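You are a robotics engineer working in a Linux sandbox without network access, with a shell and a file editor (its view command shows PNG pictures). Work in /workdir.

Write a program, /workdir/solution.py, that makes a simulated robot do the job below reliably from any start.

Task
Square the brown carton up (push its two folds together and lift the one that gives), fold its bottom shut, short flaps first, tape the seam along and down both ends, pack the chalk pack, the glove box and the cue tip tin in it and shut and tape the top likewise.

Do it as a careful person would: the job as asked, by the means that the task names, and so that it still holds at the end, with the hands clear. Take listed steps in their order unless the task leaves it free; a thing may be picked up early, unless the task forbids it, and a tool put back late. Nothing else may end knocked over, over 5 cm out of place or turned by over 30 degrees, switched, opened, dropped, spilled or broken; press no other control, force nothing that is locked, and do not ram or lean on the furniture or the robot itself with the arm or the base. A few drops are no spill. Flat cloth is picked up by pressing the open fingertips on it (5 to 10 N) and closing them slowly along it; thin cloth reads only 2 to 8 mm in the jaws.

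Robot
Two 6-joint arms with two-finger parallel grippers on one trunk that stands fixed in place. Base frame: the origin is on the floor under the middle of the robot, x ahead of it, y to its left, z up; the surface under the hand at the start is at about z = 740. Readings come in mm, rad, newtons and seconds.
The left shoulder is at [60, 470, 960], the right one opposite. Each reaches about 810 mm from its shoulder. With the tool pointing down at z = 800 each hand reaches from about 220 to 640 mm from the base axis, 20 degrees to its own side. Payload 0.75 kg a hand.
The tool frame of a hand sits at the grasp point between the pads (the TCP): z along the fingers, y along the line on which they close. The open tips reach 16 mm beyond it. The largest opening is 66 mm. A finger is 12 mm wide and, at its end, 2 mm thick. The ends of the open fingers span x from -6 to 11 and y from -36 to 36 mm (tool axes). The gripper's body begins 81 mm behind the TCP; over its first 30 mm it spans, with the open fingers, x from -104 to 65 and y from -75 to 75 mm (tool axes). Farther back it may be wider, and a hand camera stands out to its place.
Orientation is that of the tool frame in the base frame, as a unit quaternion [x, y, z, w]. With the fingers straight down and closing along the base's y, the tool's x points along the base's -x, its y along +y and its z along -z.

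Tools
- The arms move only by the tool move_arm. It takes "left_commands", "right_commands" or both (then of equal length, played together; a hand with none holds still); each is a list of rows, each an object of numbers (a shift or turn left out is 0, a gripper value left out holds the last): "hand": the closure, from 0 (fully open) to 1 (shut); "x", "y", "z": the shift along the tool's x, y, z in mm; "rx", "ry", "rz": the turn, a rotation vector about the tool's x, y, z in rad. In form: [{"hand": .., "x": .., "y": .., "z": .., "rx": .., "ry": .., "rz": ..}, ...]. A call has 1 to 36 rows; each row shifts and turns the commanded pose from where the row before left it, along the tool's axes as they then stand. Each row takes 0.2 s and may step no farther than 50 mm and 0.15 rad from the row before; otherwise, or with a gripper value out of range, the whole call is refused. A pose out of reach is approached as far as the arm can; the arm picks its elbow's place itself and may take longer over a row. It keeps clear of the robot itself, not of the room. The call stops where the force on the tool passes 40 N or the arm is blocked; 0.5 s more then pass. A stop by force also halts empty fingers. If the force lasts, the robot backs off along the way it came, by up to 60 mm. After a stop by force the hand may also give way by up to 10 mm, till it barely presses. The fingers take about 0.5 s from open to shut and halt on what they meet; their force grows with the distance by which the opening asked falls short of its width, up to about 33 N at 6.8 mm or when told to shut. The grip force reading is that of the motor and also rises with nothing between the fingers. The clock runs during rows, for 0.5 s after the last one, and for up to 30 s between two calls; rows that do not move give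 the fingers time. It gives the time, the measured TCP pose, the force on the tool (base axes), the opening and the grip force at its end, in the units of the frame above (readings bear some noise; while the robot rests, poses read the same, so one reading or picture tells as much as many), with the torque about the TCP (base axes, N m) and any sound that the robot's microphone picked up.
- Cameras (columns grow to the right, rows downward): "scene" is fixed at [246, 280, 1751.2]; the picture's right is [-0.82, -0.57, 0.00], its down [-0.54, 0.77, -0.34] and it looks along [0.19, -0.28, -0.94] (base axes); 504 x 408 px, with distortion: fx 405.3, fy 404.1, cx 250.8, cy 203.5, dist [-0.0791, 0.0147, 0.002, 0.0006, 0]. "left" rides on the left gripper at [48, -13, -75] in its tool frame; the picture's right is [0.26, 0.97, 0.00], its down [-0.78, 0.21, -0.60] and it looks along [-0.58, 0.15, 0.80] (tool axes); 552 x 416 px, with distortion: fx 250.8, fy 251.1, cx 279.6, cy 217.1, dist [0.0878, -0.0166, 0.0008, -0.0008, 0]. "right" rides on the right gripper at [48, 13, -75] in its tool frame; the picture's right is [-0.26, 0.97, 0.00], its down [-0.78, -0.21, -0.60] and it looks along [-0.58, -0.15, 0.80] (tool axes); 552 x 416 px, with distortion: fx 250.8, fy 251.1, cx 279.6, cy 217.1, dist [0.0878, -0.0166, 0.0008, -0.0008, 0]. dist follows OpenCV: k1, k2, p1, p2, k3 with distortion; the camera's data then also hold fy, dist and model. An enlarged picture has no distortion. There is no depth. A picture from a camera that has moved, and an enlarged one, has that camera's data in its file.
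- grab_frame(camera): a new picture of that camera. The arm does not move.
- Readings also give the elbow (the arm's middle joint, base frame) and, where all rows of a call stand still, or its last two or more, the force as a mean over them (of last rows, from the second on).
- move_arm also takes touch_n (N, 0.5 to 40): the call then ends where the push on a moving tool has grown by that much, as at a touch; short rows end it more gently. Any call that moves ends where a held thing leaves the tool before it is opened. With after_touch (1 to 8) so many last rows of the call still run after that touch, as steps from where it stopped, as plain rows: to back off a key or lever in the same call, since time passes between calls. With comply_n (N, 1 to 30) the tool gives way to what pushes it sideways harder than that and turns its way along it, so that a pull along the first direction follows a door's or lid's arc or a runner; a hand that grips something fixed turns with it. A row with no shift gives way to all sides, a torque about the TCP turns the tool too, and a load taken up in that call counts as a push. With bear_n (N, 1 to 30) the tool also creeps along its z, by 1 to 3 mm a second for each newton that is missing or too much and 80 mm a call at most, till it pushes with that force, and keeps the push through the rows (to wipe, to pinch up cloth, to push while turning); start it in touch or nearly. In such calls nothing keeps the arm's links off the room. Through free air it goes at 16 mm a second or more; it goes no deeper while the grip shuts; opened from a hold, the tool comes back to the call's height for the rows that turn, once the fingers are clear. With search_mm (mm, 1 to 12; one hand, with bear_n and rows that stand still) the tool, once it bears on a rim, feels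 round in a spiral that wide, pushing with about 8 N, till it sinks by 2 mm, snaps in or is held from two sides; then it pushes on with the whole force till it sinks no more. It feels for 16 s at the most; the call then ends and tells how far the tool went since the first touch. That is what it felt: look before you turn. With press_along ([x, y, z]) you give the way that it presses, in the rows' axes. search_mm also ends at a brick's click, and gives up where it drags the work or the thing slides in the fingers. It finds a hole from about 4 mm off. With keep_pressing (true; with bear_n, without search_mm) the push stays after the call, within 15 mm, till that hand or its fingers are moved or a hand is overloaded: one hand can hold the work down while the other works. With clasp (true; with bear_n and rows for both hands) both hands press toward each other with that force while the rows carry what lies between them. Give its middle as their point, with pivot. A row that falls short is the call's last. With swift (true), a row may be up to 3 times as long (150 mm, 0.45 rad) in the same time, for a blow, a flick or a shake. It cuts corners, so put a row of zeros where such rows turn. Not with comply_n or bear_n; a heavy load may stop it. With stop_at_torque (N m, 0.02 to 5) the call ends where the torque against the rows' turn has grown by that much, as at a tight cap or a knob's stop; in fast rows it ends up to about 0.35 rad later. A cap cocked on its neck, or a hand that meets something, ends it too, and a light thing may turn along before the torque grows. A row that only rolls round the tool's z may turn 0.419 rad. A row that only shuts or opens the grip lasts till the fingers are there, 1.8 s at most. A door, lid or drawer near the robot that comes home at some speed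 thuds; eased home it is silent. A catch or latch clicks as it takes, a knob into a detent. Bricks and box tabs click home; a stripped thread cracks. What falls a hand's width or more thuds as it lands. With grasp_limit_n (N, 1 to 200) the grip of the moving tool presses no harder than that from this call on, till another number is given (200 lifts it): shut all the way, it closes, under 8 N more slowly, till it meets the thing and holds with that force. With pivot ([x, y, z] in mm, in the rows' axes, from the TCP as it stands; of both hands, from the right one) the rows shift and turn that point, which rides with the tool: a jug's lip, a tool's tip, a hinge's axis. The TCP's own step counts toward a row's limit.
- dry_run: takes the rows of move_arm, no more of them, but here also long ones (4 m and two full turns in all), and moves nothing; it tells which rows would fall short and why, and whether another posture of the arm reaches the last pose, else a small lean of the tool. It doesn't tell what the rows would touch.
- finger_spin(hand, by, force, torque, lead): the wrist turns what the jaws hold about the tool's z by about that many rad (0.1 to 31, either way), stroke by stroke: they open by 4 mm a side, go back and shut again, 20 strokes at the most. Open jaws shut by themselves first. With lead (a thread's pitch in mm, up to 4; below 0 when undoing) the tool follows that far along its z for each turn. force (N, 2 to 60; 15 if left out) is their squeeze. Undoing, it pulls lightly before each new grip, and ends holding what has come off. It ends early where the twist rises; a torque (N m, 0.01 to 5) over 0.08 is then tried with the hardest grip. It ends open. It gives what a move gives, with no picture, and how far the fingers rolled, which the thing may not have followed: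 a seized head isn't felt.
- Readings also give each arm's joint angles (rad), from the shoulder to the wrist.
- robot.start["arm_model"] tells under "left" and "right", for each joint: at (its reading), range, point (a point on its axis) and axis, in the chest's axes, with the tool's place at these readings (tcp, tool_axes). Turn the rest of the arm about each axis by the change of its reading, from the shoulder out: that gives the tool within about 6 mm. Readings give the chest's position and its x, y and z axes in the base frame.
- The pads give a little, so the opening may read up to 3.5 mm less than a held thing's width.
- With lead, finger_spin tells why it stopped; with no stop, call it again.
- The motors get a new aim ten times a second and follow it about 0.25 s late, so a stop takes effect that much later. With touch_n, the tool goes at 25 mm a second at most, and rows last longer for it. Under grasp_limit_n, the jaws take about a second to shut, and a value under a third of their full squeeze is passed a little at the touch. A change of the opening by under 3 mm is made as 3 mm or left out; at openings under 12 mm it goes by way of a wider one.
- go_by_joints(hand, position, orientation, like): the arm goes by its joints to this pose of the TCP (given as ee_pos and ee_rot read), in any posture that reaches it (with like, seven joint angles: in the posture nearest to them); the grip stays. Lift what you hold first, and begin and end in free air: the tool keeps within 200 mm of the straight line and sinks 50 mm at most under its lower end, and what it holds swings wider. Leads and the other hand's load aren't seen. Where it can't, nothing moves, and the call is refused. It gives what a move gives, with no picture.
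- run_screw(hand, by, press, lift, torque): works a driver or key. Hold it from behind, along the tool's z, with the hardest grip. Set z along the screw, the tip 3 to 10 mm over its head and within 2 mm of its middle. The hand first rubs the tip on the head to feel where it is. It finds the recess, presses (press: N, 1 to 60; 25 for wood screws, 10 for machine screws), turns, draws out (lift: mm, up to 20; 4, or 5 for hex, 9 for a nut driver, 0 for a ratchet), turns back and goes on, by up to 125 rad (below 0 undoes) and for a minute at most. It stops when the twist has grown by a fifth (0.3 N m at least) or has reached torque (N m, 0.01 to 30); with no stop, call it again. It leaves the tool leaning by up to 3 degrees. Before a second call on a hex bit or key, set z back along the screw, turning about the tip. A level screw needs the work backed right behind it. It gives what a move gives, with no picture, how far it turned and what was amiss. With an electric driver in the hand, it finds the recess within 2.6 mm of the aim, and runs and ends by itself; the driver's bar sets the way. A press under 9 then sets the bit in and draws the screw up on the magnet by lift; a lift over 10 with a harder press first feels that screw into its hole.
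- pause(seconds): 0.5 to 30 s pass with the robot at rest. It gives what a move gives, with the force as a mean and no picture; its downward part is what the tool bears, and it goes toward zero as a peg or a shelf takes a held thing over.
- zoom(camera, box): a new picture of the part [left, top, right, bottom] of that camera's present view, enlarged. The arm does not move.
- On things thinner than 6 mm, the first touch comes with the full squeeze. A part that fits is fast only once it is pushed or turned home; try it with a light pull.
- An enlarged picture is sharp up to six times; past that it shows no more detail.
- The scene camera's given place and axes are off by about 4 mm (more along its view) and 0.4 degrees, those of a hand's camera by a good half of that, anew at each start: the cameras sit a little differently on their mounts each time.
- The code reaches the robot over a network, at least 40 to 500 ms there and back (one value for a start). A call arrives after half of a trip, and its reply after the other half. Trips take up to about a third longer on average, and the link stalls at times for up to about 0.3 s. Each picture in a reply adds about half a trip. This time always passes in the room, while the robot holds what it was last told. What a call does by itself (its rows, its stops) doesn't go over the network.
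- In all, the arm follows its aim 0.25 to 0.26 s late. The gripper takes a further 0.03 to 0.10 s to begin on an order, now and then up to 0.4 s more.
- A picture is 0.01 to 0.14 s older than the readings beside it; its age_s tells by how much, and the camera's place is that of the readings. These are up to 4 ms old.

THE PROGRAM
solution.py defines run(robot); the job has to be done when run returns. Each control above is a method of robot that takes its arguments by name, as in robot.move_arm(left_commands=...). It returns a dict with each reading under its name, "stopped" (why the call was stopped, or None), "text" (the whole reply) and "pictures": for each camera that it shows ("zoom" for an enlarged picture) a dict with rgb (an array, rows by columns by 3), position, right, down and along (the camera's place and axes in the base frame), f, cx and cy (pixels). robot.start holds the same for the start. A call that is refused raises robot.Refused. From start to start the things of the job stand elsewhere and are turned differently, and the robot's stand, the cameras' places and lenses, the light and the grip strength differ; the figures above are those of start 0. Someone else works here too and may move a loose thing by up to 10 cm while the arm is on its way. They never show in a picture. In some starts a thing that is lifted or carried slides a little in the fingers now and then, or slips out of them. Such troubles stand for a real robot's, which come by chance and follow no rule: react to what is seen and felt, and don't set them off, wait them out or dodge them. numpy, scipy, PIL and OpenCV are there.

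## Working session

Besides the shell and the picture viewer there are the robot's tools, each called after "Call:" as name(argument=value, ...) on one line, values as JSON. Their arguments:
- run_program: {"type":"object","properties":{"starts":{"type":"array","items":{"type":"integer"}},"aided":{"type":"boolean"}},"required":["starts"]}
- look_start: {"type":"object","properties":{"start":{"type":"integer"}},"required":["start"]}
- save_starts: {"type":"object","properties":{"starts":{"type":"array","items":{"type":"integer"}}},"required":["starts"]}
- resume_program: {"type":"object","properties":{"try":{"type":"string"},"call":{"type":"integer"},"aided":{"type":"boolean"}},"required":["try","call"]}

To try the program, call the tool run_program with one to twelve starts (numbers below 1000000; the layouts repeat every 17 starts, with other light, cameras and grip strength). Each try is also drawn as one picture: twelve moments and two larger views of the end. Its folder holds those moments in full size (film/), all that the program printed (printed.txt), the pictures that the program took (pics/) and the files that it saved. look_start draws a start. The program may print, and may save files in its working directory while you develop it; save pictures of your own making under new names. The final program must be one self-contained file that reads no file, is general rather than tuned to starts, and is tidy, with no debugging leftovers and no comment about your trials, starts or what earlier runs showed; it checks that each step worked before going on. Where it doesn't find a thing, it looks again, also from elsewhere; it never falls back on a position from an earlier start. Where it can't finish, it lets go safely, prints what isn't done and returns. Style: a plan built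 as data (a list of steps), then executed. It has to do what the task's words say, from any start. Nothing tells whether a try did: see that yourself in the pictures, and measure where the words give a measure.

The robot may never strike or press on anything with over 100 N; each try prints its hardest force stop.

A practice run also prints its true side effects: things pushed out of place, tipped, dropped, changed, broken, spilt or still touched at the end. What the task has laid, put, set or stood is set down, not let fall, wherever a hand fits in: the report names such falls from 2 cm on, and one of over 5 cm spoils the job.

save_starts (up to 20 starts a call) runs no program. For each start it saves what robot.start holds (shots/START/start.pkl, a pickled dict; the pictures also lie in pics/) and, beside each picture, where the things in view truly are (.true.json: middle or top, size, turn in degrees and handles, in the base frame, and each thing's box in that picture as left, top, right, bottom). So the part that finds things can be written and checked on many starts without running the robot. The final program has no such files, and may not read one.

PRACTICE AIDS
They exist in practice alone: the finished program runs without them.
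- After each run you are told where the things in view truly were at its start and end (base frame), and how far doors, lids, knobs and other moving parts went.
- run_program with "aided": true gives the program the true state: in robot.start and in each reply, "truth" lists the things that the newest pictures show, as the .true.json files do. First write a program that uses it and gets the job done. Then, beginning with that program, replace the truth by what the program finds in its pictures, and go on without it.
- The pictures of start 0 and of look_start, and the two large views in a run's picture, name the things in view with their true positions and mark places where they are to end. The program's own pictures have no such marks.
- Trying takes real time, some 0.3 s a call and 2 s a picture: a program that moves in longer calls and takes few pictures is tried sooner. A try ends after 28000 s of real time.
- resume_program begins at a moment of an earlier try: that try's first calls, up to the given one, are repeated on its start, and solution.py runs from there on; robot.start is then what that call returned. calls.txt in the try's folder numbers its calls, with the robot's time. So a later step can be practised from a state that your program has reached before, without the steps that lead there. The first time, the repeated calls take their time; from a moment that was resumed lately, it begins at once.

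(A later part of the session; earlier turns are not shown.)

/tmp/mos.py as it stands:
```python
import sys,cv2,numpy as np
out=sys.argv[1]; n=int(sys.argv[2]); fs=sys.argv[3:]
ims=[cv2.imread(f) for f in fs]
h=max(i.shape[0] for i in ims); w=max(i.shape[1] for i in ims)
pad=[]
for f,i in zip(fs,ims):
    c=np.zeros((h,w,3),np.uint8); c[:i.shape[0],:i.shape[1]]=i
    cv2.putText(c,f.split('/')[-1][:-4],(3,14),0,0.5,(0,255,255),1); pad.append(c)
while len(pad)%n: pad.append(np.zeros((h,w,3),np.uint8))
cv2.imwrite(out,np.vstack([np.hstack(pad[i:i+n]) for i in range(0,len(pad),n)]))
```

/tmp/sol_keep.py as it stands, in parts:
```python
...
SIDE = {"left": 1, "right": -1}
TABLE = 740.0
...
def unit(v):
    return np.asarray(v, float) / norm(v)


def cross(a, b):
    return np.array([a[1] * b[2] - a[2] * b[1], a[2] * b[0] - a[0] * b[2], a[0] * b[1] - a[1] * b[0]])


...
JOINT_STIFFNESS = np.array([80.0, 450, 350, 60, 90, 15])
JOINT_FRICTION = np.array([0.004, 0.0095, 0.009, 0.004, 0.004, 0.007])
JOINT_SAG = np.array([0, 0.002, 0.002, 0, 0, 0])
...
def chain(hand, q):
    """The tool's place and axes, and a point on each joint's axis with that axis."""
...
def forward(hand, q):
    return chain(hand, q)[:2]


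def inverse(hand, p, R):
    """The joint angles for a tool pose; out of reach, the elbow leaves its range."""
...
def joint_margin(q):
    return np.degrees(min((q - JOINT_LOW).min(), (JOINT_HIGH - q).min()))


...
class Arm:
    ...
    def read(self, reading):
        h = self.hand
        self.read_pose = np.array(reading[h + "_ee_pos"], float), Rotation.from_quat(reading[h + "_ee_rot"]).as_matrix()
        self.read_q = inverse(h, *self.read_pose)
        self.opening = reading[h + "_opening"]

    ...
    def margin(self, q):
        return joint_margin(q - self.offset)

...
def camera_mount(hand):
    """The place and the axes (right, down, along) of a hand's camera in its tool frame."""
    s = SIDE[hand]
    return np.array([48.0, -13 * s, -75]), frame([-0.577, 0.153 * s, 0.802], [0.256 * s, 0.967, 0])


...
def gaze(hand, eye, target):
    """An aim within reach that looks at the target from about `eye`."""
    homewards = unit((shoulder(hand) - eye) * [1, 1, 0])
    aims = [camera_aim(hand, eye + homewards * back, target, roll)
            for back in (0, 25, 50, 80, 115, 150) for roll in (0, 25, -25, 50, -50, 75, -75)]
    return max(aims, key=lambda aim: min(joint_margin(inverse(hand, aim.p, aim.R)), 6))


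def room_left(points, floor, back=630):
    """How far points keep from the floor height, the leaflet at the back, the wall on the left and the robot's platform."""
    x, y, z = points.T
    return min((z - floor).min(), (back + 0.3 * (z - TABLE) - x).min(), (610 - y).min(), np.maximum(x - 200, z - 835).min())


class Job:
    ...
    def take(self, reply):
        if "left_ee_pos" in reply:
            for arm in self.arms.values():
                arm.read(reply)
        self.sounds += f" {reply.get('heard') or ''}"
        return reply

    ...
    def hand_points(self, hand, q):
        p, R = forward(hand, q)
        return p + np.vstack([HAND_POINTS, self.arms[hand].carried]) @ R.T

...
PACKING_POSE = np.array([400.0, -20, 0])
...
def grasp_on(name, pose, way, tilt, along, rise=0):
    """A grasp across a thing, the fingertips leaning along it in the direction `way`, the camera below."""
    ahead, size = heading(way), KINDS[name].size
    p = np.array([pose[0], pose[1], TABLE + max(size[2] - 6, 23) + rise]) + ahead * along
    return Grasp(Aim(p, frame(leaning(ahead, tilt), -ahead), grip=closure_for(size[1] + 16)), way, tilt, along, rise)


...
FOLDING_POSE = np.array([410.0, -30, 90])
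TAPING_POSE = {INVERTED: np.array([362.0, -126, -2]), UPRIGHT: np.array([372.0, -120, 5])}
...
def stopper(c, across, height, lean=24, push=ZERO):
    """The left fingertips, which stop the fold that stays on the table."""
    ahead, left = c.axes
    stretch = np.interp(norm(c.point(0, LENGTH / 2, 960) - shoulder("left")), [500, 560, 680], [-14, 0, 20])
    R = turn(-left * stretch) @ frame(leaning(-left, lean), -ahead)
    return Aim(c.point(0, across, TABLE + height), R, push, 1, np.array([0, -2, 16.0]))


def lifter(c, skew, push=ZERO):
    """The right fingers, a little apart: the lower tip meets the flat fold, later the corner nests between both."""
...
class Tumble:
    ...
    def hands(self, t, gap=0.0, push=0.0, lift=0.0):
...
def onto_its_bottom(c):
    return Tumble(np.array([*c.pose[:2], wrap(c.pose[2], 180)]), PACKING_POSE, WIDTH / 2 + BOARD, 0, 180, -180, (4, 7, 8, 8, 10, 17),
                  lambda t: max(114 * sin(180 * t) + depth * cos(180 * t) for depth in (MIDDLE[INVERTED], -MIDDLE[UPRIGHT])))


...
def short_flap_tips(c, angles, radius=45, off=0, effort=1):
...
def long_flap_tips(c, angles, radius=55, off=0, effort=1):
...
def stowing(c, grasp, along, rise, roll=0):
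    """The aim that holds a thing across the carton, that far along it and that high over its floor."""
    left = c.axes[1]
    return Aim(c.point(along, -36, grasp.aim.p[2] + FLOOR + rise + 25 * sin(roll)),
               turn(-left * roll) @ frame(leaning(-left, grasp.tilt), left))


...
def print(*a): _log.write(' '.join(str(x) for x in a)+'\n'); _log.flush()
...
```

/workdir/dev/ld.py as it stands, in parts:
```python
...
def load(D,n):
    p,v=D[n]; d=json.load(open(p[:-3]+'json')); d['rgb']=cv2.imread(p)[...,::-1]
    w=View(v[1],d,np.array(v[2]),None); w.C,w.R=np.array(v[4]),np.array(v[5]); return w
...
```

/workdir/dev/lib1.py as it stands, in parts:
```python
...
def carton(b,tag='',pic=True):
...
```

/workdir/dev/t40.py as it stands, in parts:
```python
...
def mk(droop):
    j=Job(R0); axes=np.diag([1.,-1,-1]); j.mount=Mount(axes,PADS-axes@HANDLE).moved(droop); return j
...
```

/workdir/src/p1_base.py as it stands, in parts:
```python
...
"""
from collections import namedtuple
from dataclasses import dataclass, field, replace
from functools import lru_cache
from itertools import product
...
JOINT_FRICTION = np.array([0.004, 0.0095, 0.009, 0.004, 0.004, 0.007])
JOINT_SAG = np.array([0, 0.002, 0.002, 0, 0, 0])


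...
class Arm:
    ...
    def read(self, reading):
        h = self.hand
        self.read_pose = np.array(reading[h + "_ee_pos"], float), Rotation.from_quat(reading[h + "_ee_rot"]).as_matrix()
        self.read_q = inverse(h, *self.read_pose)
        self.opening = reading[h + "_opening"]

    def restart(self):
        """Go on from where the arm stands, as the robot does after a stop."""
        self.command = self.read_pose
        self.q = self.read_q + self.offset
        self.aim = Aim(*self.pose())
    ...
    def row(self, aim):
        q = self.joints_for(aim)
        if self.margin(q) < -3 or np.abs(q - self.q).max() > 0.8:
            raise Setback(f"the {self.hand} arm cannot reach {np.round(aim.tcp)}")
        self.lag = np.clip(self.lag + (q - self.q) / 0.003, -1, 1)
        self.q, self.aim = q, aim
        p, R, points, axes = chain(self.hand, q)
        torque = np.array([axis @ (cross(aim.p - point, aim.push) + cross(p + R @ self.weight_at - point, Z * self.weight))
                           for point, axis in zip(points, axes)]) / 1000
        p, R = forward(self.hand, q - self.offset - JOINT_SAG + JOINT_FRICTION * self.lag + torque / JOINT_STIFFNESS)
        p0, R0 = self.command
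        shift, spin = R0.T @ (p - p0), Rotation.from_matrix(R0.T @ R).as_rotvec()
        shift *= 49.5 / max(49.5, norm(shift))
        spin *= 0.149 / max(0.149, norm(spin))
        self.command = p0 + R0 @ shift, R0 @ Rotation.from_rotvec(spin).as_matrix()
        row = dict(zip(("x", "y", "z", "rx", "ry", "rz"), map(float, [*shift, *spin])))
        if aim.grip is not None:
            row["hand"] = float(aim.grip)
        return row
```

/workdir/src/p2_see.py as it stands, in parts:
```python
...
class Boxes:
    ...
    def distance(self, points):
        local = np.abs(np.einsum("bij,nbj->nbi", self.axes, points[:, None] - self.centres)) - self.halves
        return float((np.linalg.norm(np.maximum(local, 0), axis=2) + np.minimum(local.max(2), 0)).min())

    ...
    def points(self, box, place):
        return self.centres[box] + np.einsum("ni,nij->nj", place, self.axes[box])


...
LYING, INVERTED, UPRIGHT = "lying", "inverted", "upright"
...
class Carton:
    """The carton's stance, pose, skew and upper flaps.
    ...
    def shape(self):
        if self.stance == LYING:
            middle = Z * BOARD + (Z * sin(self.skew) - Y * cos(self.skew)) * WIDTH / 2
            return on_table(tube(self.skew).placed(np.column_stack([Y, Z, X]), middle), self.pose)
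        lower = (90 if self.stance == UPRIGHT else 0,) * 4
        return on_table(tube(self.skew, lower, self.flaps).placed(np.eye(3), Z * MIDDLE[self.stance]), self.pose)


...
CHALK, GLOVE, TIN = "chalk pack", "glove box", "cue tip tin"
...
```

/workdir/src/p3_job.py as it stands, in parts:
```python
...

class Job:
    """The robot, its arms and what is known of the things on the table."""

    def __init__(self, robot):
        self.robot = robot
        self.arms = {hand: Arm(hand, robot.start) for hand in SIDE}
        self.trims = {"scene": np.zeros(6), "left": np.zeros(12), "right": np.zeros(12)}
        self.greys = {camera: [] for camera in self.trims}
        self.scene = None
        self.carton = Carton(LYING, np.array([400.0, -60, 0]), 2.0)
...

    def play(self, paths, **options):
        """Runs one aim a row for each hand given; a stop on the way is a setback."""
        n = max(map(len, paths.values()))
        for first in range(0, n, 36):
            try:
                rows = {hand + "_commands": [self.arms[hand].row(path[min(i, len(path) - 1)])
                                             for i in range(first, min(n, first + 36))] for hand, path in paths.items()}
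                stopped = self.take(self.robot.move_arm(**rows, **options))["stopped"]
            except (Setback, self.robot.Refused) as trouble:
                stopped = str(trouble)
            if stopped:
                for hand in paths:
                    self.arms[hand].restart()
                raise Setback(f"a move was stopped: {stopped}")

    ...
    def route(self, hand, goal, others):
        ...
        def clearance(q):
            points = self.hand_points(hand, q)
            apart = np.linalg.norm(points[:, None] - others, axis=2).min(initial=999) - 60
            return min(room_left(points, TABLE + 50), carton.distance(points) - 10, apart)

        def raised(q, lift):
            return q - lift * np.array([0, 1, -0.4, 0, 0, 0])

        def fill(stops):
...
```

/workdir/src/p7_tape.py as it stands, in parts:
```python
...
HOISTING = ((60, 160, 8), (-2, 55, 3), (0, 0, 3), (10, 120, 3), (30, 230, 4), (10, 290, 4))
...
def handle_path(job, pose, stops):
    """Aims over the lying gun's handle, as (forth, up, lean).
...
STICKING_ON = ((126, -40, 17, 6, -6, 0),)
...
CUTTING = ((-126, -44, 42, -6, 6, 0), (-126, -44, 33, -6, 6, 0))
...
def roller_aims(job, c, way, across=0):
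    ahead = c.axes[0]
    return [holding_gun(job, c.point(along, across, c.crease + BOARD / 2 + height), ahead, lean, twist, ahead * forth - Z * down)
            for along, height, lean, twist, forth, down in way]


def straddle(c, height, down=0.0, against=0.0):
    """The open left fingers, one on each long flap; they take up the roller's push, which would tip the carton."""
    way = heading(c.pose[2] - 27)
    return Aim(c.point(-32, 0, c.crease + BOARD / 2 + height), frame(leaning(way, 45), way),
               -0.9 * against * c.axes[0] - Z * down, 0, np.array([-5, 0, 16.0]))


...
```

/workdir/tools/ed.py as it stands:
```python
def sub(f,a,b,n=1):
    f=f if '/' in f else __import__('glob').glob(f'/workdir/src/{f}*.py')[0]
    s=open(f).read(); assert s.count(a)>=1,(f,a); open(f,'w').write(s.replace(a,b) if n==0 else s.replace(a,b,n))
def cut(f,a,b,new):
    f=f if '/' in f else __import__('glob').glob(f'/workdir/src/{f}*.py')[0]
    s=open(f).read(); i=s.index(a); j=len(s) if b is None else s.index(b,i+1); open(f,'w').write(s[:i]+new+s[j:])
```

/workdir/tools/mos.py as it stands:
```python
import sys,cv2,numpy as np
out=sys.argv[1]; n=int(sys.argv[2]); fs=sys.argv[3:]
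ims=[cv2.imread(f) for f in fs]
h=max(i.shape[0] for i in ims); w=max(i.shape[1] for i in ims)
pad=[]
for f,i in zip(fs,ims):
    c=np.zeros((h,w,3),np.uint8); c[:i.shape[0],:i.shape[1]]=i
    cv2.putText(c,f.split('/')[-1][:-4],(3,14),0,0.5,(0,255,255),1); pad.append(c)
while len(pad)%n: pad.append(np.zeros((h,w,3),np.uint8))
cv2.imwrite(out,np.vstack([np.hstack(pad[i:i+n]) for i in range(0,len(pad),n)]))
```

Call:
run_program(starts=[0,1,2], aided=true)

```text
start 0: the program crashed; ended at 34 s after 15 calls; force stops 0; side effects: none; picture: runs/094_start0/film.png
truly, at the start (base frame, mm): brown carton middle [453.0, -30.0, 742.0], turned -91.0 degrees; chalk pack middle [568.0, 332.0, 753.0], turned 122.0 degrees; brown carton inside top [408.0, -29.0, 818.0], turned -91.0 degrees; glove box middle [475.0, 191.0, 756.0], turned 31.0 degrees; cue tip tin middle [331.0, 147.0, 752.0], turned -173.0 degrees; brown carton back bottom flap middle [361.0, -178.0, 751.0], turned to 0.0 degrees (shut 90.0, open 0.0); brown carton front bottom flap middle [364.0, -28.0, 742.0], turned to 0.0 degrees (shut 90.0, open 0.0); brown carton left bottom flap middle [369.0, 7.0, 748.0], turned to 0.0 degrees (shut 90.0, open 0.0); brown carton back wall middle [450.0, -180.0, 751.0], turned to 178.0 degrees (shut 90.0, open 0.0); brown carton left wall middle [454.0, 5.0, 748.0], turned to 2.0 degrees (shut 90.0, open 0.0); brown carton back top flap middle [539.0, -182.0, 751.0], turned to 0.0 degrees (shut 90.0, open 0.0); brown carton left top flap middle [539.0, 3.0, 748.0], turned to 0.0 degrees (shut 90.0, open 0.0); brown carton front top flap middle [542.0, -32.0, 742.0], turned to 0.0 degrees (shut 90.0, open 0.0)
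truly, at the end (base frame, mm): brown carton middle [453.0, -30.0, 742.0], turned -91.0 degrees; chalk pack middle [568.0, 332.0, 753.0], turned 122.0 degrees; brown carton inside top [408.0, -29.0, 818.0], turned -91.0 degrees; glove box middle [475.0, 191.0, 756.0], turned 31.0 degrees; cue tip tin middle [331.0, 147.0, 752.0], turned -173.0 degrees; brown carton back bottom flap middle [361.0, -178.0, 751.0], turned to 0.0 degrees (shut 90.0, open 0.0); brown carton back wall middle [450.0, -180.0, 751.0], turned to 178.0 degrees (shut 90.0, open 0.0); brown carton back top flap middle [539.0, -182.0, 751.0], turned to 0.0 degrees (shut 90.0, open 0.0); brown carton front bottom flap middle [364.0, -28.0, 742.0], turned to 0.0 degrees (shut 90.0, open 0.0); red tape gun middle [444.0, -501.0, 769.0], turned 13.0 degrees; brown carton left bottom flap middle [369.0, 7.0, 748.0], turned to 0.0 degrees (shut 90.0, open 0.0); brown carton left wall middle [454.0, 5.0, 748.0], turned to 2.0 degrees (shut 90.0, open 0.0); brown carton front top flap middle [542.0, -32.0, 742.0], turned to 0.0 degrees (shut 90.0, open 0.0); brown carton left top flap middle [539.0, 3.0, 748.0], turned to 0.0 degrees (shut 90.0, open 0.0); leaflet middle [754.0, -109.0, 873.0], turned -95.0 degrees
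truly, parts that move: brown carton back bottom flap turns from 90 (shut) to 0 (open) degrees: 0 at the start, 0 to 0 on the way, 0 at the end; brown carton front bottom flap turns from 90 (shut) to 0 (open) degrees: 0 at the start, 0 to 0 on the way, 0 at the end; brown carton left bottom flap turns from 90 (shut) to 0 (open) degrees: 0 at the start, 0 to 0 on the way, 0 at the end; brown carton back wall turns from 90 (shut) to 0 (open) degrees: 178 at the start, 178 to 178 on the way, 178 at the end; brown carton left wall turns from 90 (shut) to 0 (open) degrees: 2 at the start, 2 to 2 on the way, 2 at the end; brown carton back top flap turns from 90 (shut) to 0 (open) degrees: 0 at the start, 0 to 0 on the way, 0 at the end; brown carton left top flap turns from 90 (shut) to 0 (open) degrees: 0 at the start, 0 to 0 on the way, 0 at the end; brown carton front top flap turns from 90 (shut) to 0 (open) degrees: 0 at the start, 0 to 0 on the way, 0 at the end
Traceback (most recent call last):
  File "solution.py", line 2230, in run
    job.travel(**{h:pick(h) for h in SIDE}); rec()
    ~~~~~~~~~~^^^^^^^^^^^^^^^^^^^^^^^^^^^^^
  File "solution.py", line 883, in travel
    self.play({hand: self.route(hand, goal, others) for hand, goal in goals.items()})
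    ~~~~~~~~~^^^^^^^^^^^^^^^^^^^^^^^^^^^^^^^^^^^^^^^^^^^^^^^^^^^^^^^^^^^^^^^^^^^^^^^^
  File "solution.py", line 825, in play
    raise Setback(f"a move was stopped: {stopped}")
<run_path>.Setback: a move was stopped: stopped in row 17 (left hand): the arm was blocked (upper arm on something outside); the commanded pose is now the measured one

start 1: the program ran to its end; ended at 243 s after 92 calls; force stops 0; side effects: none; picture: runs/094_start1/film.png
truly, at the start (base frame, mm): brown carton middle [384.0, -36.0, 742.0], turned -93.0 degrees; chalk pack middle [556.0, 271.0, 753.0], turned -160.0 degrees; brown carton inside top [340.0, -34.0, 818.0], turned -93.0 degrees; glove box middle [427.0, 231.0, 756.0], turned -108.0 degrees; cue tip tin middle [411.0, 334.0, 752.0], turned -95.0 degrees; brown carton front bottom flap middle [296.0, -32.0, 742.0], turned to 0.0 degrees (shut 90.0, open 0.0); brown carton left bottom flap middle [301.0, 3.0, 748.0], turned to 0.0 degrees (shut 90.0, open 0.0); brown carton left wall middle [386.0, -1.0, 748.0], turned to 2.0 degrees (shut 90.0, open 0.0); brown carton back bottom flap middle [289.0, -182.0, 751.0], turned to 0.0 degrees (shut 90.0, open 0.0); brown carton back wall middle [378.0, -186.0, 751.0], turned to 178.0 degrees (shut 90.0, open 0.0); brown carton left top flap middle [471.0, -5.0, 748.0], turned to 0.0 degrees (shut 90.0, open 0.0); brown carton front top flap middle [473.0, -40.0, 742.0], turned to 0.0 degrees (shut 90.0, open 0.0); brown carton back top flap middle [467.0, -190.0, 751.0], turned to 0.0 degrees (shut 90.0, open 0.0); red tape gun middle [423.0, -438.0, 769.0], turned -12.0 degrees
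truly, at the end (base frame, mm): brown carton middle [384.0, -36.0, 742.0], turned -93.0 degrees; chalk pack middle [556.0, 271.0, 753.0], turned -160.0 degrees; brown carton inside top [340.0, -34.0, 818.0], turned -93.0 degrees; glove box middle [427.0, 231.0, 756.0], turned -108.0 degrees; cue tip tin middle [411.0, 334.0, 752.0], turned -95.0 degrees; red tape gun middle [423.0, -438.0, 769.0], turned -12.0 degrees; brown carton right top flap middle [461.0, -225.0, 744.0], turned to -0.0 degrees (shut 90.0, open 0.0); brown carton back top flap middle [467.0, -190.0, 751.0], turned to 0.0 degrees (shut 90.0, open 0.0); brown carton back wall middle [378.0, -186.0, 751.0], turned to 178.0 degrees (shut 90.0, open 0.0); leaflet middle [785.0, -151.0, 873.0], turned -81.0 degrees; brown carton back bottom flap middle [289.0, -182.0, 751.0], turned to 0.0 degrees (shut 90.0, open 0.0)
truly, parts that move: brown carton front bottom flap turns from 90 (shut) to 0 (open) degrees: 0 at the start, 0 to 0 on the way, 0 at the end; brown carton left bottom flap turns from 90 (shut) to 0 (open) degrees: 0 at the start, 0 to 0 on the way, 0 at the end; brown carton left wall turns from 90 (shut) to 0 (open) degrees: 2 at the start, 2 to 2 on the way, 2 at the end; brown carton back bottom flap turns from 90 (shut) to 0 (open) degrees: 0 at the start, 0 to 0 on the way, 0 at the end; brown carton back wall turns from 90 (shut) to 0 (open) degrees: 178 at the start, 178 to 178 on the way, 178 at the end; brown carton left top flap turns from 90 (shut) to 0 (open) degrees: 0 at the start, 0 to 0 on the way, 0 at the end; brown carton front top flap turns from 90 (shut) to 0 (open) degrees: 0 at the start, 0 to 0 on the way, 0 at the end; brown carton back top flap turns from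 90 (shut) to 0 (open) degrees: 0 at the start, 0 to 0 on the way, 0 at the end

start 2: the program ran to its end; ended at 226 s after 92 calls; force stops 0; side effects: none; picture: runs/094_start2/film.png
truly, at the start (base frame, mm): brown carton middle [438.0, -87.0, 742.0], turned -85.0 degrees; chalk pack middle [570.0, 246.0, 753.0], turned 94.0 degrees; brown carton inside top [394.0, -91.0, 818.0], turned -85.0 degrees; glove box middle [458.0, 222.0, 756.0], turned 12.0 degrees; cue tip tin middle [424.0, 88.0, 752.0], turned 31.0 degrees; brown carton left bottom flap middle [351.0, -60.0, 748.0], turned to 0.0 degrees (shut 90.0, open 0.0); brown carton front bottom flap middle [350.0, -95.0, 742.0], turned to 0.0 degrees (shut 90.0, open 0.0); brown carton left wall middle [435.0, -52.0, 748.0], turned to 2.0 degrees (shut 90.0, open 0.0); brown carton left top flap middle [520.0, -45.0, 748.0], turned to 0.0 degrees (shut 90.0, open 0.0); brown carton back bottom flap middle [363.0, -245.0, 751.0], turned to 0.0 degrees (shut 90.0, open 0.0); brown carton right bottom flap middle [370.0, -279.0, 744.0], turned to -0.0 degrees (shut 90.0, open 0.0); brown carton front top flap middle [527.0, -79.0, 742.0], turned to 0.0 degrees (shut 90.0, open 0.0); brown carton back wall middle [452.0, -237.0, 751.0], turned to 178.0 degrees (shut 90.0, open 0.0); brown carton right wall middle [455.0, -272.0, 744.0], turned to 2.0 degrees (shut 90.0, open 0.0); brown carton back top flap middle [540.0, -229.0, 751.0], turned to 0.0 degrees (shut 90.0, open 0.0); leaflet middle [772.0, -27.0, 873.0], turned -94.0 degrees
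truly, at the end (base frame, mm): brown carton middle [438.0, -87.0, 742.0], turned -85.0 degrees; chalk pack middle [570.0, 246.0, 753.0], turned 94.0 degrees; brown carton inside top [394.0, -91.0, 818.0], turned -85.0 degrees; glove box middle [458.0, 222.0, 756.0], turned 12.0 degrees; cue tip tin middle [424.0, 88.0, 752.0], turned 31.0 degrees; red tape gun middle [582.0, -485.0, 769.0], turned 27.0 degrees; brown carton right bottom flap middle [370.0, -279.0, 744.0], turned to -0.0 degrees (shut 90.0, open 0.0); brown carton right wall middle [455.0, -272.0, 744.0], turned to 2.0 degrees (shut 90.0, open 0.0); brown carton back bottom flap middle [363.0, -245.0, 751.0], turned to 0.0 degrees (shut 90.0, open 0.0); brown carton back wall middle [452.0, -237.0, 751.0], turned to 178.0 degrees (shut 90.0, open 0.0); brown carton right top flap middle [539.0, -264.0, 744.0], turned to -0.0 degrees (shut 90.0, open 0.0); brown carton back top flap middle [540.0, -229.0, 751.0], turned to 0.0 degrees (shut 90.0, open 0.0)
truly, parts that move: brown carton left bottom flap turns from 90 (shut) to 0 (open) degrees: 0 at the start, 0 to 0 on the way, 0 at the end; brown carton front bottom flap turns from 90 (shut) to 0 (open) degrees: 0 at the start, 0 to 0 on the way, 0 at the end; brown carton left wall turns from 90 (shut) to 0 (open) degrees: 2 at the start, 2 to 2 on the way, 2 at the end; brown carton left top flap turns from 90 (shut) to 0 (open) degrees: 0 at the start, 0 to 0 on the way, 0 at the end; brown carton back bottom flap turns from 90 (shut) to 0 (open) degrees: 0 at the start, 0 to 0 on the way, 0 at the end; brown carton right bottom flap turns from 90 (shut) to 0 (open) degrees: -0 at the start, -0 to -0 on the way, -0 at the end; brown carton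 front top flap turns from 90 (shut) to 0 (open) degrees: 0 at the start, 0 to 0 on the way, 0 at the end; brown carton back wall turns from 90 (shut) to 0 (open) degrees: 178 at the start, 178 to 178 on the way, 178 at the end
```

```bash
cd /workdir && cat > /tmp/t.py <<'E'
__name__='x'
exec(open('/workdir/dev/t40.py').read())
import json
np.set_printoptions(precision=4,suppress=True)
def feats(h,q):
    p,R,pts,axes=chain(h,q); el,wr=pts[2],pts[3]; cg=p-R[:,2]*120; cam=R[:,0]
    return np.array([[ (ax@cross(m-pt,-Z))/1000 if j<lim else 0 for m,lim in ((el,2),(wr,3),(cg,6))] for j,(pt,ax) in enumerate(zip(pts,axes))])
for s in (1,2):
  D=json.load(open(f'/workdir/runs/094_start{s}/sag.txt'))
  for h in SIDE:
    d=[x for x in D if x[0]==h and x[1]=='p']; qc,qr,lag=(np.array([x[k] for x in d]) for k in (2,3,4)); F=np.array([feats(h,q) for q in qr]); e=qr-qc
    print(s,h,'start',np.degrees([x[2] for x in D if x[0]==h and x[1]=='start'][0]).round(1))
    for j in range(6):
        cols=[lag[:,j],np.ones(len(d))]+([F[:,j,2]] if j in(1,2,3,4) else [])
        A=np.column_stack(cols); c=np.linalg.lstsq(A,e[:,j],rcond=None)[0]
        A2=np.delete(A,1,1); c2=np.linalg.lstsq(A2,e[:,j],rcond=None)[0]
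        print('  ',j,c,round((e[:,j]-A@c).std(),4),'| no const',c2,round(np.sqrt(((e[:,j]-A2@c2)**2).mean()),4),'mean',round((e[:,j]-A[:,0]*c[0]).mean(),4),round((e[:,j]-A[:,0]*c[0]).std(),4))
E
python3 /tmp/t.py; ls runs/094_start0/film; python3 tools/mos.py /tmp/m.png 2 $(ls runs/094_start0/film/*.png | tail -2)
```

```text
1 left start [-40.2   6.3  81.7  -0.1  93.2 -40.1]
   0 [-0.0042  0.0006] 0.0026 | no const [-0.0043] 0.0027 mean 0.0006 0.0026
   1 [-0.0083  0.      0.0345] 0.004 | no const [-0.0083  0.0345] 0.004 mean 0.0116 0.0049
   2 [-0.0086  0.0034  0.0226] 0.0044 | no const [-0.0085  0.0344] 0.0044 mean 0.0097 0.0045
   3 [-0.0028 -0.0008  0.1324] 0.0036 | no const [-0.0026  0.1459] 0.0036 mean -0.0028 0.0052
   4 [-0.002  -0.0006  0.0848] 0.004 | no const [-0.0019  0.0888] 0.004 mean -0.0009 0.0047
   5 [-0.0047  0.0015] 0.0046 | no const [-0.0047] 0.0049 mean 0.0015 0.0046
1 right start [61.8 24.7 77.4 -0.  78.9 61.3]
   0 [-0.0037  0.0005] 0.003 | no const [-0.0036] 0.003 mean 0.0005 0.003
   1 [-0.0093 -0.0051  0.0491] 0.0041 | no const [-0.009  0.036] 0.0043 mean 0.0129 0.0063
   2 [-0.0072  0.0013  0.0324] 0.0057 | no const [-0.0071  0.0374] 0.0058 mean 0.0098 0.006
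   3 [-0.0027 -0.0001  0.1123] 0.0033 | no const [-0.0027  0.1121] 0.0033 mean -0.0 0.0046
   4 [-0.0018 -0.0014  0.0244] 0.0041 | no const [-0.0017  0.0489] 0.0042 mean -0.0018 0.0041
   5 [-0.0049  0.0011] 0.0039 | no const [-0.0049] 0.004 mean 0.0011 0.0039
2 left start [-36.2  19.1  81.7  -0.1  80.4 -35.9]
   0 [-0.0053  0.0001] 0.0031 | no const [-0.0053] 0.0031 mean 0.0001 0.0031
   1 [-0.0102 -0.0088  0.0567] 0.0048 | no const [-0.0096  0.0344] 0.0051 mean 0.0127 0.0068
   2 [-0.0079  0.0061  0.0161] 0.0056 | no const [-0.0079  0.0377] 0.0057 mean 0.0106 0.0056
   3 [-0.002   0.0023  0.1234] 0.0048 | no const [-0.0024  0.1127] 0.0053 mean 0.002 0.0061
   4 [-0.0017  0.0006  0.119 ] 0.0043 | no const [-0.0017  0.1128] 0.0043 mean -0.0001 0.0052
   5 [-0.0058 -0.0025] 0.0057 | no const [-0.0057] 0.0062 mean -0.0025 0.0057
2 right start [59.9 10.9 74.2  0.1 95.9 59.4]
   0 [-0.0043 -0.0002] 0.0032 | no const [-0.0043] 0.0032 mean -0.0002 0.0032
   1 [-0.0086  0.0018  0.0308] 0.0042 | no const [-0.0088  0.036 ] 0.0042 mean 0.0121 0.0049
   2 [-0.0091  0.0008  0.0402] 0.0054 | no const [-0.009   0.0431] 0.0054 mean 0.0115 0.0059
   3 [-0.0039 -0.0005  0.0929] 0.0045 | no const [-0.0038  0.093 ] 0.0045 mean -0.0004 0.0054
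   4 [-0.0021 -0.0026  0.022 ] 0.0044 | no const [-0.002   0.0468] 0.005 mean -0.0028 0.0044
   5 [-0.0063  0.0002] 0.006 | no const [-0.0063] 0.006 mean 0.0002 0.006
00_0s.png
01_6s.png
02_6s.png
03_13s.png
04_13s.png
05_19s.png
06_19s.png
07_24s.png
08_24s.png
09_30s.png
10_30s.png
11_34s.png
```

View /tmp/m.png

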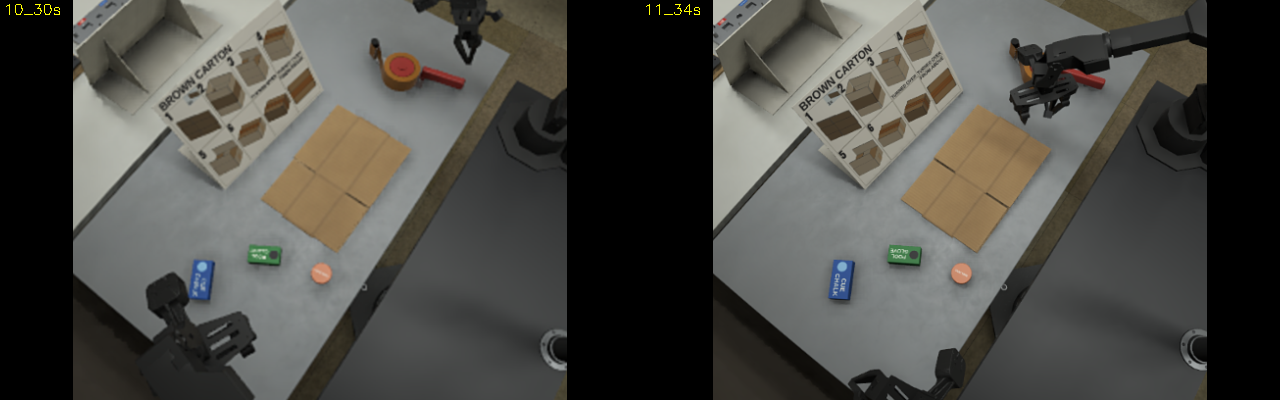

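```bash
cd /workdir && cat > /tmp/t.py <<'E'
__name__='x'
exec(open('/workdir/dev/t40.py').read())
np.set_printoptions(precision=1,suppress=True)
K=np.array([0,0.0355,0.038,0.11,0.075,0])
def sag(h,q):
    p,R,pts,axes=chain(h,q); return K*np.array([ax@cross(p-R[:,2]*120-pt,-Z) for pt,ax in zip(pts,axes)])/1000
j=mk(78)
ci=Carton(INVERTED,TAPING_POSE[INVERTED]); cu=Carton(UPRIGHT,PACKING_POSE); cl=Carton(LYING,np.array([420.,-50,0]),2.); cf=Carton(INVERTED,FOLDING_POSE)
g=grasp_on(CHALK,[480,280,-50],-50,28,16)
T={'straddle':('left',straddle(ci,0)),'roller far':('right',roller_aims(j,ci,STICKING_ON)[0]),'roller near':('right',roller_aims(j,ci,CUTTING)[0]),'grasp':('left',g.aim),'stow':('left',stowing(cu,g,0,0)),
 'stopper':('left',stopper(cl,110,0)),'lifter':('right',lifter(cl,2)),'handle':('right',handle_path(j,np.array([470,-450,0.]),HOISTING)[2]),'short':('left',short_flap_tips(cf,150)['left']),'long':('right',long_flap_tips(ci,90)['right']),'tumble':('left',onto_its_bottom(ci).hands(0)['left']),'tumble1':('left',onto_its_bottom(ci).hands(1)['left'])}
Q0={'left':[np.radians([-40.2,6.3,81.7,0,93.2,-40.1]),np.radians([-36.2,19.1,81.7,0,80.4,-35.9])],'right':[np.radians([61.8,24.7,77.4,0,78.9,61.3]),np.radians([59.9,10.9,74.2,0,95.9,59.4])]}
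for k,(h,a) in T.items():
    q=inverse(h,a.tcp,a.R); pn,Rn=forward(h,q-sag(h,q)); po,Ro=forward(h,q-JOINT_SAG); o=[]
    for q0 in Q0[h]:
        p0,R0=forward(h,q0); p1,R1=forward(h,q0-sag(h,q0)); Dr=R1@R0.T
        o.append((p1+Dr@(po-p0)+Dr@Ro@a.at)-(pn+Rn@a.at))
    print(k,'old-new',*o,'| sag',a.tcp-pn)
E
python3 /tmp/t.py
```

```text
straddle old-new [ 1.9  0.4 -3. ] [ 1.8  0.8 -3.1] | sag [ -1.2   3.  -18.7]
roller far old-new [-1.5  0.9 -0.1] [-1.2  1.1 -0.2] | sag [  1.    0.8 -13.1]
roller near old-new [ 1.6 -0.3  2.3] [ 1.9 -0.1  2.2] | sag [-0.6 -1.1 -7.8]
grasp old-new [ 1.3 -3.5  2.8] [ 1.6 -3.1  3.2] | sag [-6.   2.1 -9.4]
stow old-new [ 2.1  0.2 -1. ] [ 2.4  0.7 -0.9] | sag [ -4.5   6.  -17.1]
stopper old-new [ 1.8 -1.1  1.6] [ 2.2 -0.7  1.8] | sag [ -5.4   4.9 -12.6]
lifter old-new [-0.3  6.2  1.3] [-0.   6.1  1.6] | sag [-5.2 -1.5 -6.7]
handle old-new [-0.2  7.  -1.5] [ 0.   6.9 -0.8] | sag [-5.1 -0.1 -5.2]
short old-new [ 1.5 -0.5  0.4] [ 1.6 -0.   0.5] | sag [ -2.6   3.1 -13.8]
long old-new [-0.8  1.3  2.2] [-0.5  1.6  2.1] | sag [-3.  -2.1 -9.1]
tumble old-new [ 2.  -1.7  1.1] [ 2.1 -1.3  1.1] | sag [ -2.6   2.3 -13.6]
tumble1 old-new [ 2.3 -2.4  3.1] [ 2.6 -2.   3.2] | sag [ -4.    2.7 -10.5]
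```

```bash
cd /workdir && python3 - <<'E'
exec(open('tools/ed.py').read())
sub('p1',"JOINT_SAG = np.array([0, 0.002, 0.002, 0, 0, 0])\n","JOINT_SAG = np.array([0, 0.0355, 0.038, 0.11, 0.075, 0])\n")
sub('p1','''        self.opening = reading[h + "_opening"]

    def restart(self):
        """Go on from where the arm stands, as the robot does after a stop."""
        self.command = self.read_pose
''','''        self.opening, self.angles = reading[h + "_opening"], reading[h + "_joint angles"]

    def restart(self):
        """Go on from where the arm stands; the robot's commanded pose is then known only roughly."""
        self.command, self.anchored = self.read_pose, False
''')
sub('p1','''        torque = np.array([axis @ (cross(aim.p - point, aim.push) + cross(p + R @ self.weight_at - point, Z * self.weight))
                           for point, axis in zip(points, axes)]) / 1000
        p, R = forward(self.hand, q - self.offset - JOINT_SAG + JOINT_FRICTION * self.lag + torque / JOINT_STIFFNESS)
''','''
        def torques(at, force):
            return np.array([axis @ cross(at - point, force) for point, axis in zip(points, axes)]) / 1000

        give = (torques(aim.p, aim.push) + torques(p + R @ self.weight_at, Z * self.weight)) / JOINT_STIFFNESS
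        sag = torques(p - R[:, 2] * 120, Z) * JOINT_SAG
        p, R = forward(self.hand, q - self.offset + give + sag + JOINT_FRICTION * self.lag)
''')
sub('p3','''    def play(self, paths, **options):
        """Runs one aim a row for each hand given; a stop on the way is a setback."""
        n = max(map(len, paths.values()))
        for first in range(0, n, 36):
''','''    def anchor(self, arm):
        """Gives an arm its commanded pose outright, since rows only change it."""
        p, R = arm.command
        with suppress(self.robot.Refused):
            reply = self.robot.go_by_joints(hand=arm.hand, position=p.tolist(), like=arm.angles,
                                            orientation=Rotation.from_matrix(R).as_quat().tolist())
            arm.anchored = not self.take(reply)["stopped"]

    def play(self, paths, **options):
        """Runs one aim a row for each hand given; a stop on the way or a row that falls short is a setback."""
        for hand in paths:
            if not self.arms[hand].anchored:
                self.anchor(self.arms[hand])
        n = max(map(len, paths.values()))
        for first in range(0, n, 36):
''')
sub('p3','''                stopped = self.take(self.robot.move_arm(**rows, **options))["stopped"]
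''','''                reply = self.take(self.robot.move_arm(**rows, **options))
                stopped = reply["stopped"] or next((line for line in reply["text"].splitlines() if "out of reach" in line), None)
''')
sub('p1',"from collections import namedtuple\n","from collections import namedtuple\nfrom contextlib import suppress\n")
sub('p3','''            return min(room_left(points, TABLE + 50), carton.distance(points) - 10, apart)

        def raised(q, lift):
            return q - lift * np.array([0, 1, -0.4, 0, 0, 0])
''','''            return min(room_left(points, TABLE + 50), elbow_room(hand, q), carton.distance(points) - 10, apart)

        def raised(q, lift):
            return q + [0, -lift, np.clip(np.radians(160) - q[2], 0, 0.4 * lift), 0, 0, 0]
''')
sub('p3','''class Job:
''','''def elbow_room(hand, q):
    return 590 - chain(hand, q)[2][2][1]


class Job:
''')
sub('p4','''        if arm.margin(q) > 9 and abs(q[3]) < 2.3 and room_left(points, TABLE + 60) > 30 \\
                and (points[:, 1] * SIDE[hand]).min() > -160:''','''        if arm.margin(q) > 9 and q[2] < 2.7 and abs(q[3]) < 2.3 and (points[:, 1] * SIDE[hand]).min() > -160 \\
                and min(room_left(points, TABLE + 60), elbow_room(hand, q)) > 30:''')
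E
cat > /tmp/t.py <<'E'
__name__='x'
exec(open('/workdir/dev/t40.py').read())
j=mk(80)
M={h:np.full((416,552),255,np.uint8) for h in SIDE}
for h,PP in (('left',([(0,128),(197,130),(192,170),(50,405),(0,340)],[(353,178),(552,275),(552,416),(390,416)])),('right',([(0,265),(195,183),(207,200),(160,416),(0,416)],[(355,138),(552,148),(552,385),(490,385),(360,180)]))):
    for P in PP: cv2.fillPoly(M[h],[np.array(P)],0)
    M[h][[0,-1]]=0; M[h][:,[0,-1]]=0; M[h]=cv2.distanceTransform(M[h],cv2.DIST_L2,3)
def ev(hand,along,across,rise,tx,tz=-30):
  R=[];s=np.sign(along)
  for st,d in ((INVERTED,(0,0,0)),(INVERTED,(14,-14,-4)),(INVERTED,(14,14,4)),(INVERTED,(-20,0,0)),(UPRIGHT,(0,0,0)),(UPRIGHT,(12,-12,-4))):
      c=Carton(st,TAPING_POSE[st]+d,flaps=(90,)*4)
      g=gaze(hand, c.point(along, across, c.crease + rise), c.point(tx, 0, c.crease+tz)); pl,ax=camera_mount(hand); eye=g.p+g.R@pl
      q=inverse(hand,g.tcp,g.R); P=j.hand_points(hand,q)
      S=np.array([c.point(s*113.5,y,c.crease-dz) for y in (-60,0,60) for dz in (10,34)]); L=(S-eye)@(g.R@ax); uv=np.clip(L[:,:2]/L[:,2:]*251+[279,217],0,[551,415]).astype(int)
      R.append((joint_margin(q),s*unit(eye-c.point(s*113,0,c.crease-22))@c.axes[0],min(room_left(P,TABLE+50),elbow_room(hand,q)),c.shape().distance(P),M[hand][uv[:,1],uv[:,0]].min()))
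      if R[-1][4]<8 or R[-1][0]<5: break
  return np.min(R,0)
np.set_printoptions(precision=2)
for hand in SIDE:
  A=[(ev(hand,*o),o) for o in product((215,240),SIDE[hand]*np.array((110,150,190,230)),(50,80,110,150),(100,130,160,190),(0,-40,30))]
  A=[a for a in A if a[0][0]>5 and a[0][2]>25 and a[0][3]>35 and a[0][4]>8]
  for a in sorted(A,key=lambda a:-a[0][1])[:10]: print(hand,[int(v) for v in a[1]],a[0])
for o in ((-215,160,150,-60),(-215,160,150,-80),(-235,120,190,-60)): print(o,ev('left',*o))
for o in ((-215,-70,210,-60),(-215,-70,210,-80),(-215,-160,150,-80)): print(o,ev('right',*o))
E
time python3 /tmp/t.py
```

```text
left [215, 230, 50, 100, 0] [ 7.73  0.3  66.25 88.11 32.54]
left [215, 230, 50, 100, -40] [ 6.22  0.3  49.77 89.2  35.28]
left [215, 230, 50, 100, 30] [ 7.3   0.3  55.73 87.53 34.36]
left [215, 230, 50, 130, -40] [ 7.    0.3  47.5  83.97 35.21]
left [240, 230, 50, 100, -40] [  6.07   0.3   50.59 100.    39.1 ]
left [240, 230, 50, 100, 30] [  8.74   0.3   51.77 100.38  31.46]
left [240, 230, 50, 130, -40] [ 9.06  0.3  47.79 99.52 33.42]
left [240, 230, 50, 160, -40] [ 6.03  0.3  33.53 98.86 13.37]
left [215, 230, 80, 100, 30] [ 6.67  0.29 68.09 95.7  22.58]
left [215, 230, 80, 130, 0] [ 9.88  0.29 65.84 93.91  9.96]
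right [240, -150, 50, 130, 0] [ 6.05  0.51 34.14 38.96 17.6 ]
right [215, -150, 110, 160, 0] [ 9.94  0.45 49.74 70.34 23.88]
right [215, -190, 50, 100, 0] [ 6.7   0.45 35.92 58.75 45.28]
right [215, -190, 50, 130, 0] [ 8.52  0.45 26.02 54.06  8.76]
right [240, -150, 110, 160, 30] [ 9.67  0.45 51.23 78.78 22.04]
right [240, -150, 110, 160, 0] [13.47  0.45 48.85 72.81 24.83]
right [240, -190, 50, 100, 0] [ 8.49  0.44 35.48 63.53 40.34]
right [240, -190, 50, 100, -40] [ 6.7   0.44 32.09 60.71 35.73]
right [240, -190, 50, 100, 30] [ 9.97  0.44 36.29 63.75 20.06]
right [240, -230, 110, 160, 30] [  8.52   0.43  27.25 122.32  17.19]
(-215, 160, 150, -60) [ 45.12   0.4   89.31 109.88  14.32]
(-215, 160, 150, -80) [ 44.38   0.4   87.67 106.13  30.56]
(-235, 120, 190, -60) [ 29.35   0.45 117.57 139.27  16.24]
(-215, -70, 210, -60) [ 40.44   0.39 204.41 143.01   6.68]
(-215, -70, 210, -80) [ 38.61   0.39 130.   138.8   18.15]
(-215, -160, 150, -80) [ 29.24   0.4   93.22 104.33  21.84]
real	0m12.745s
user	0m12.538s
sys	0m0.081s
```

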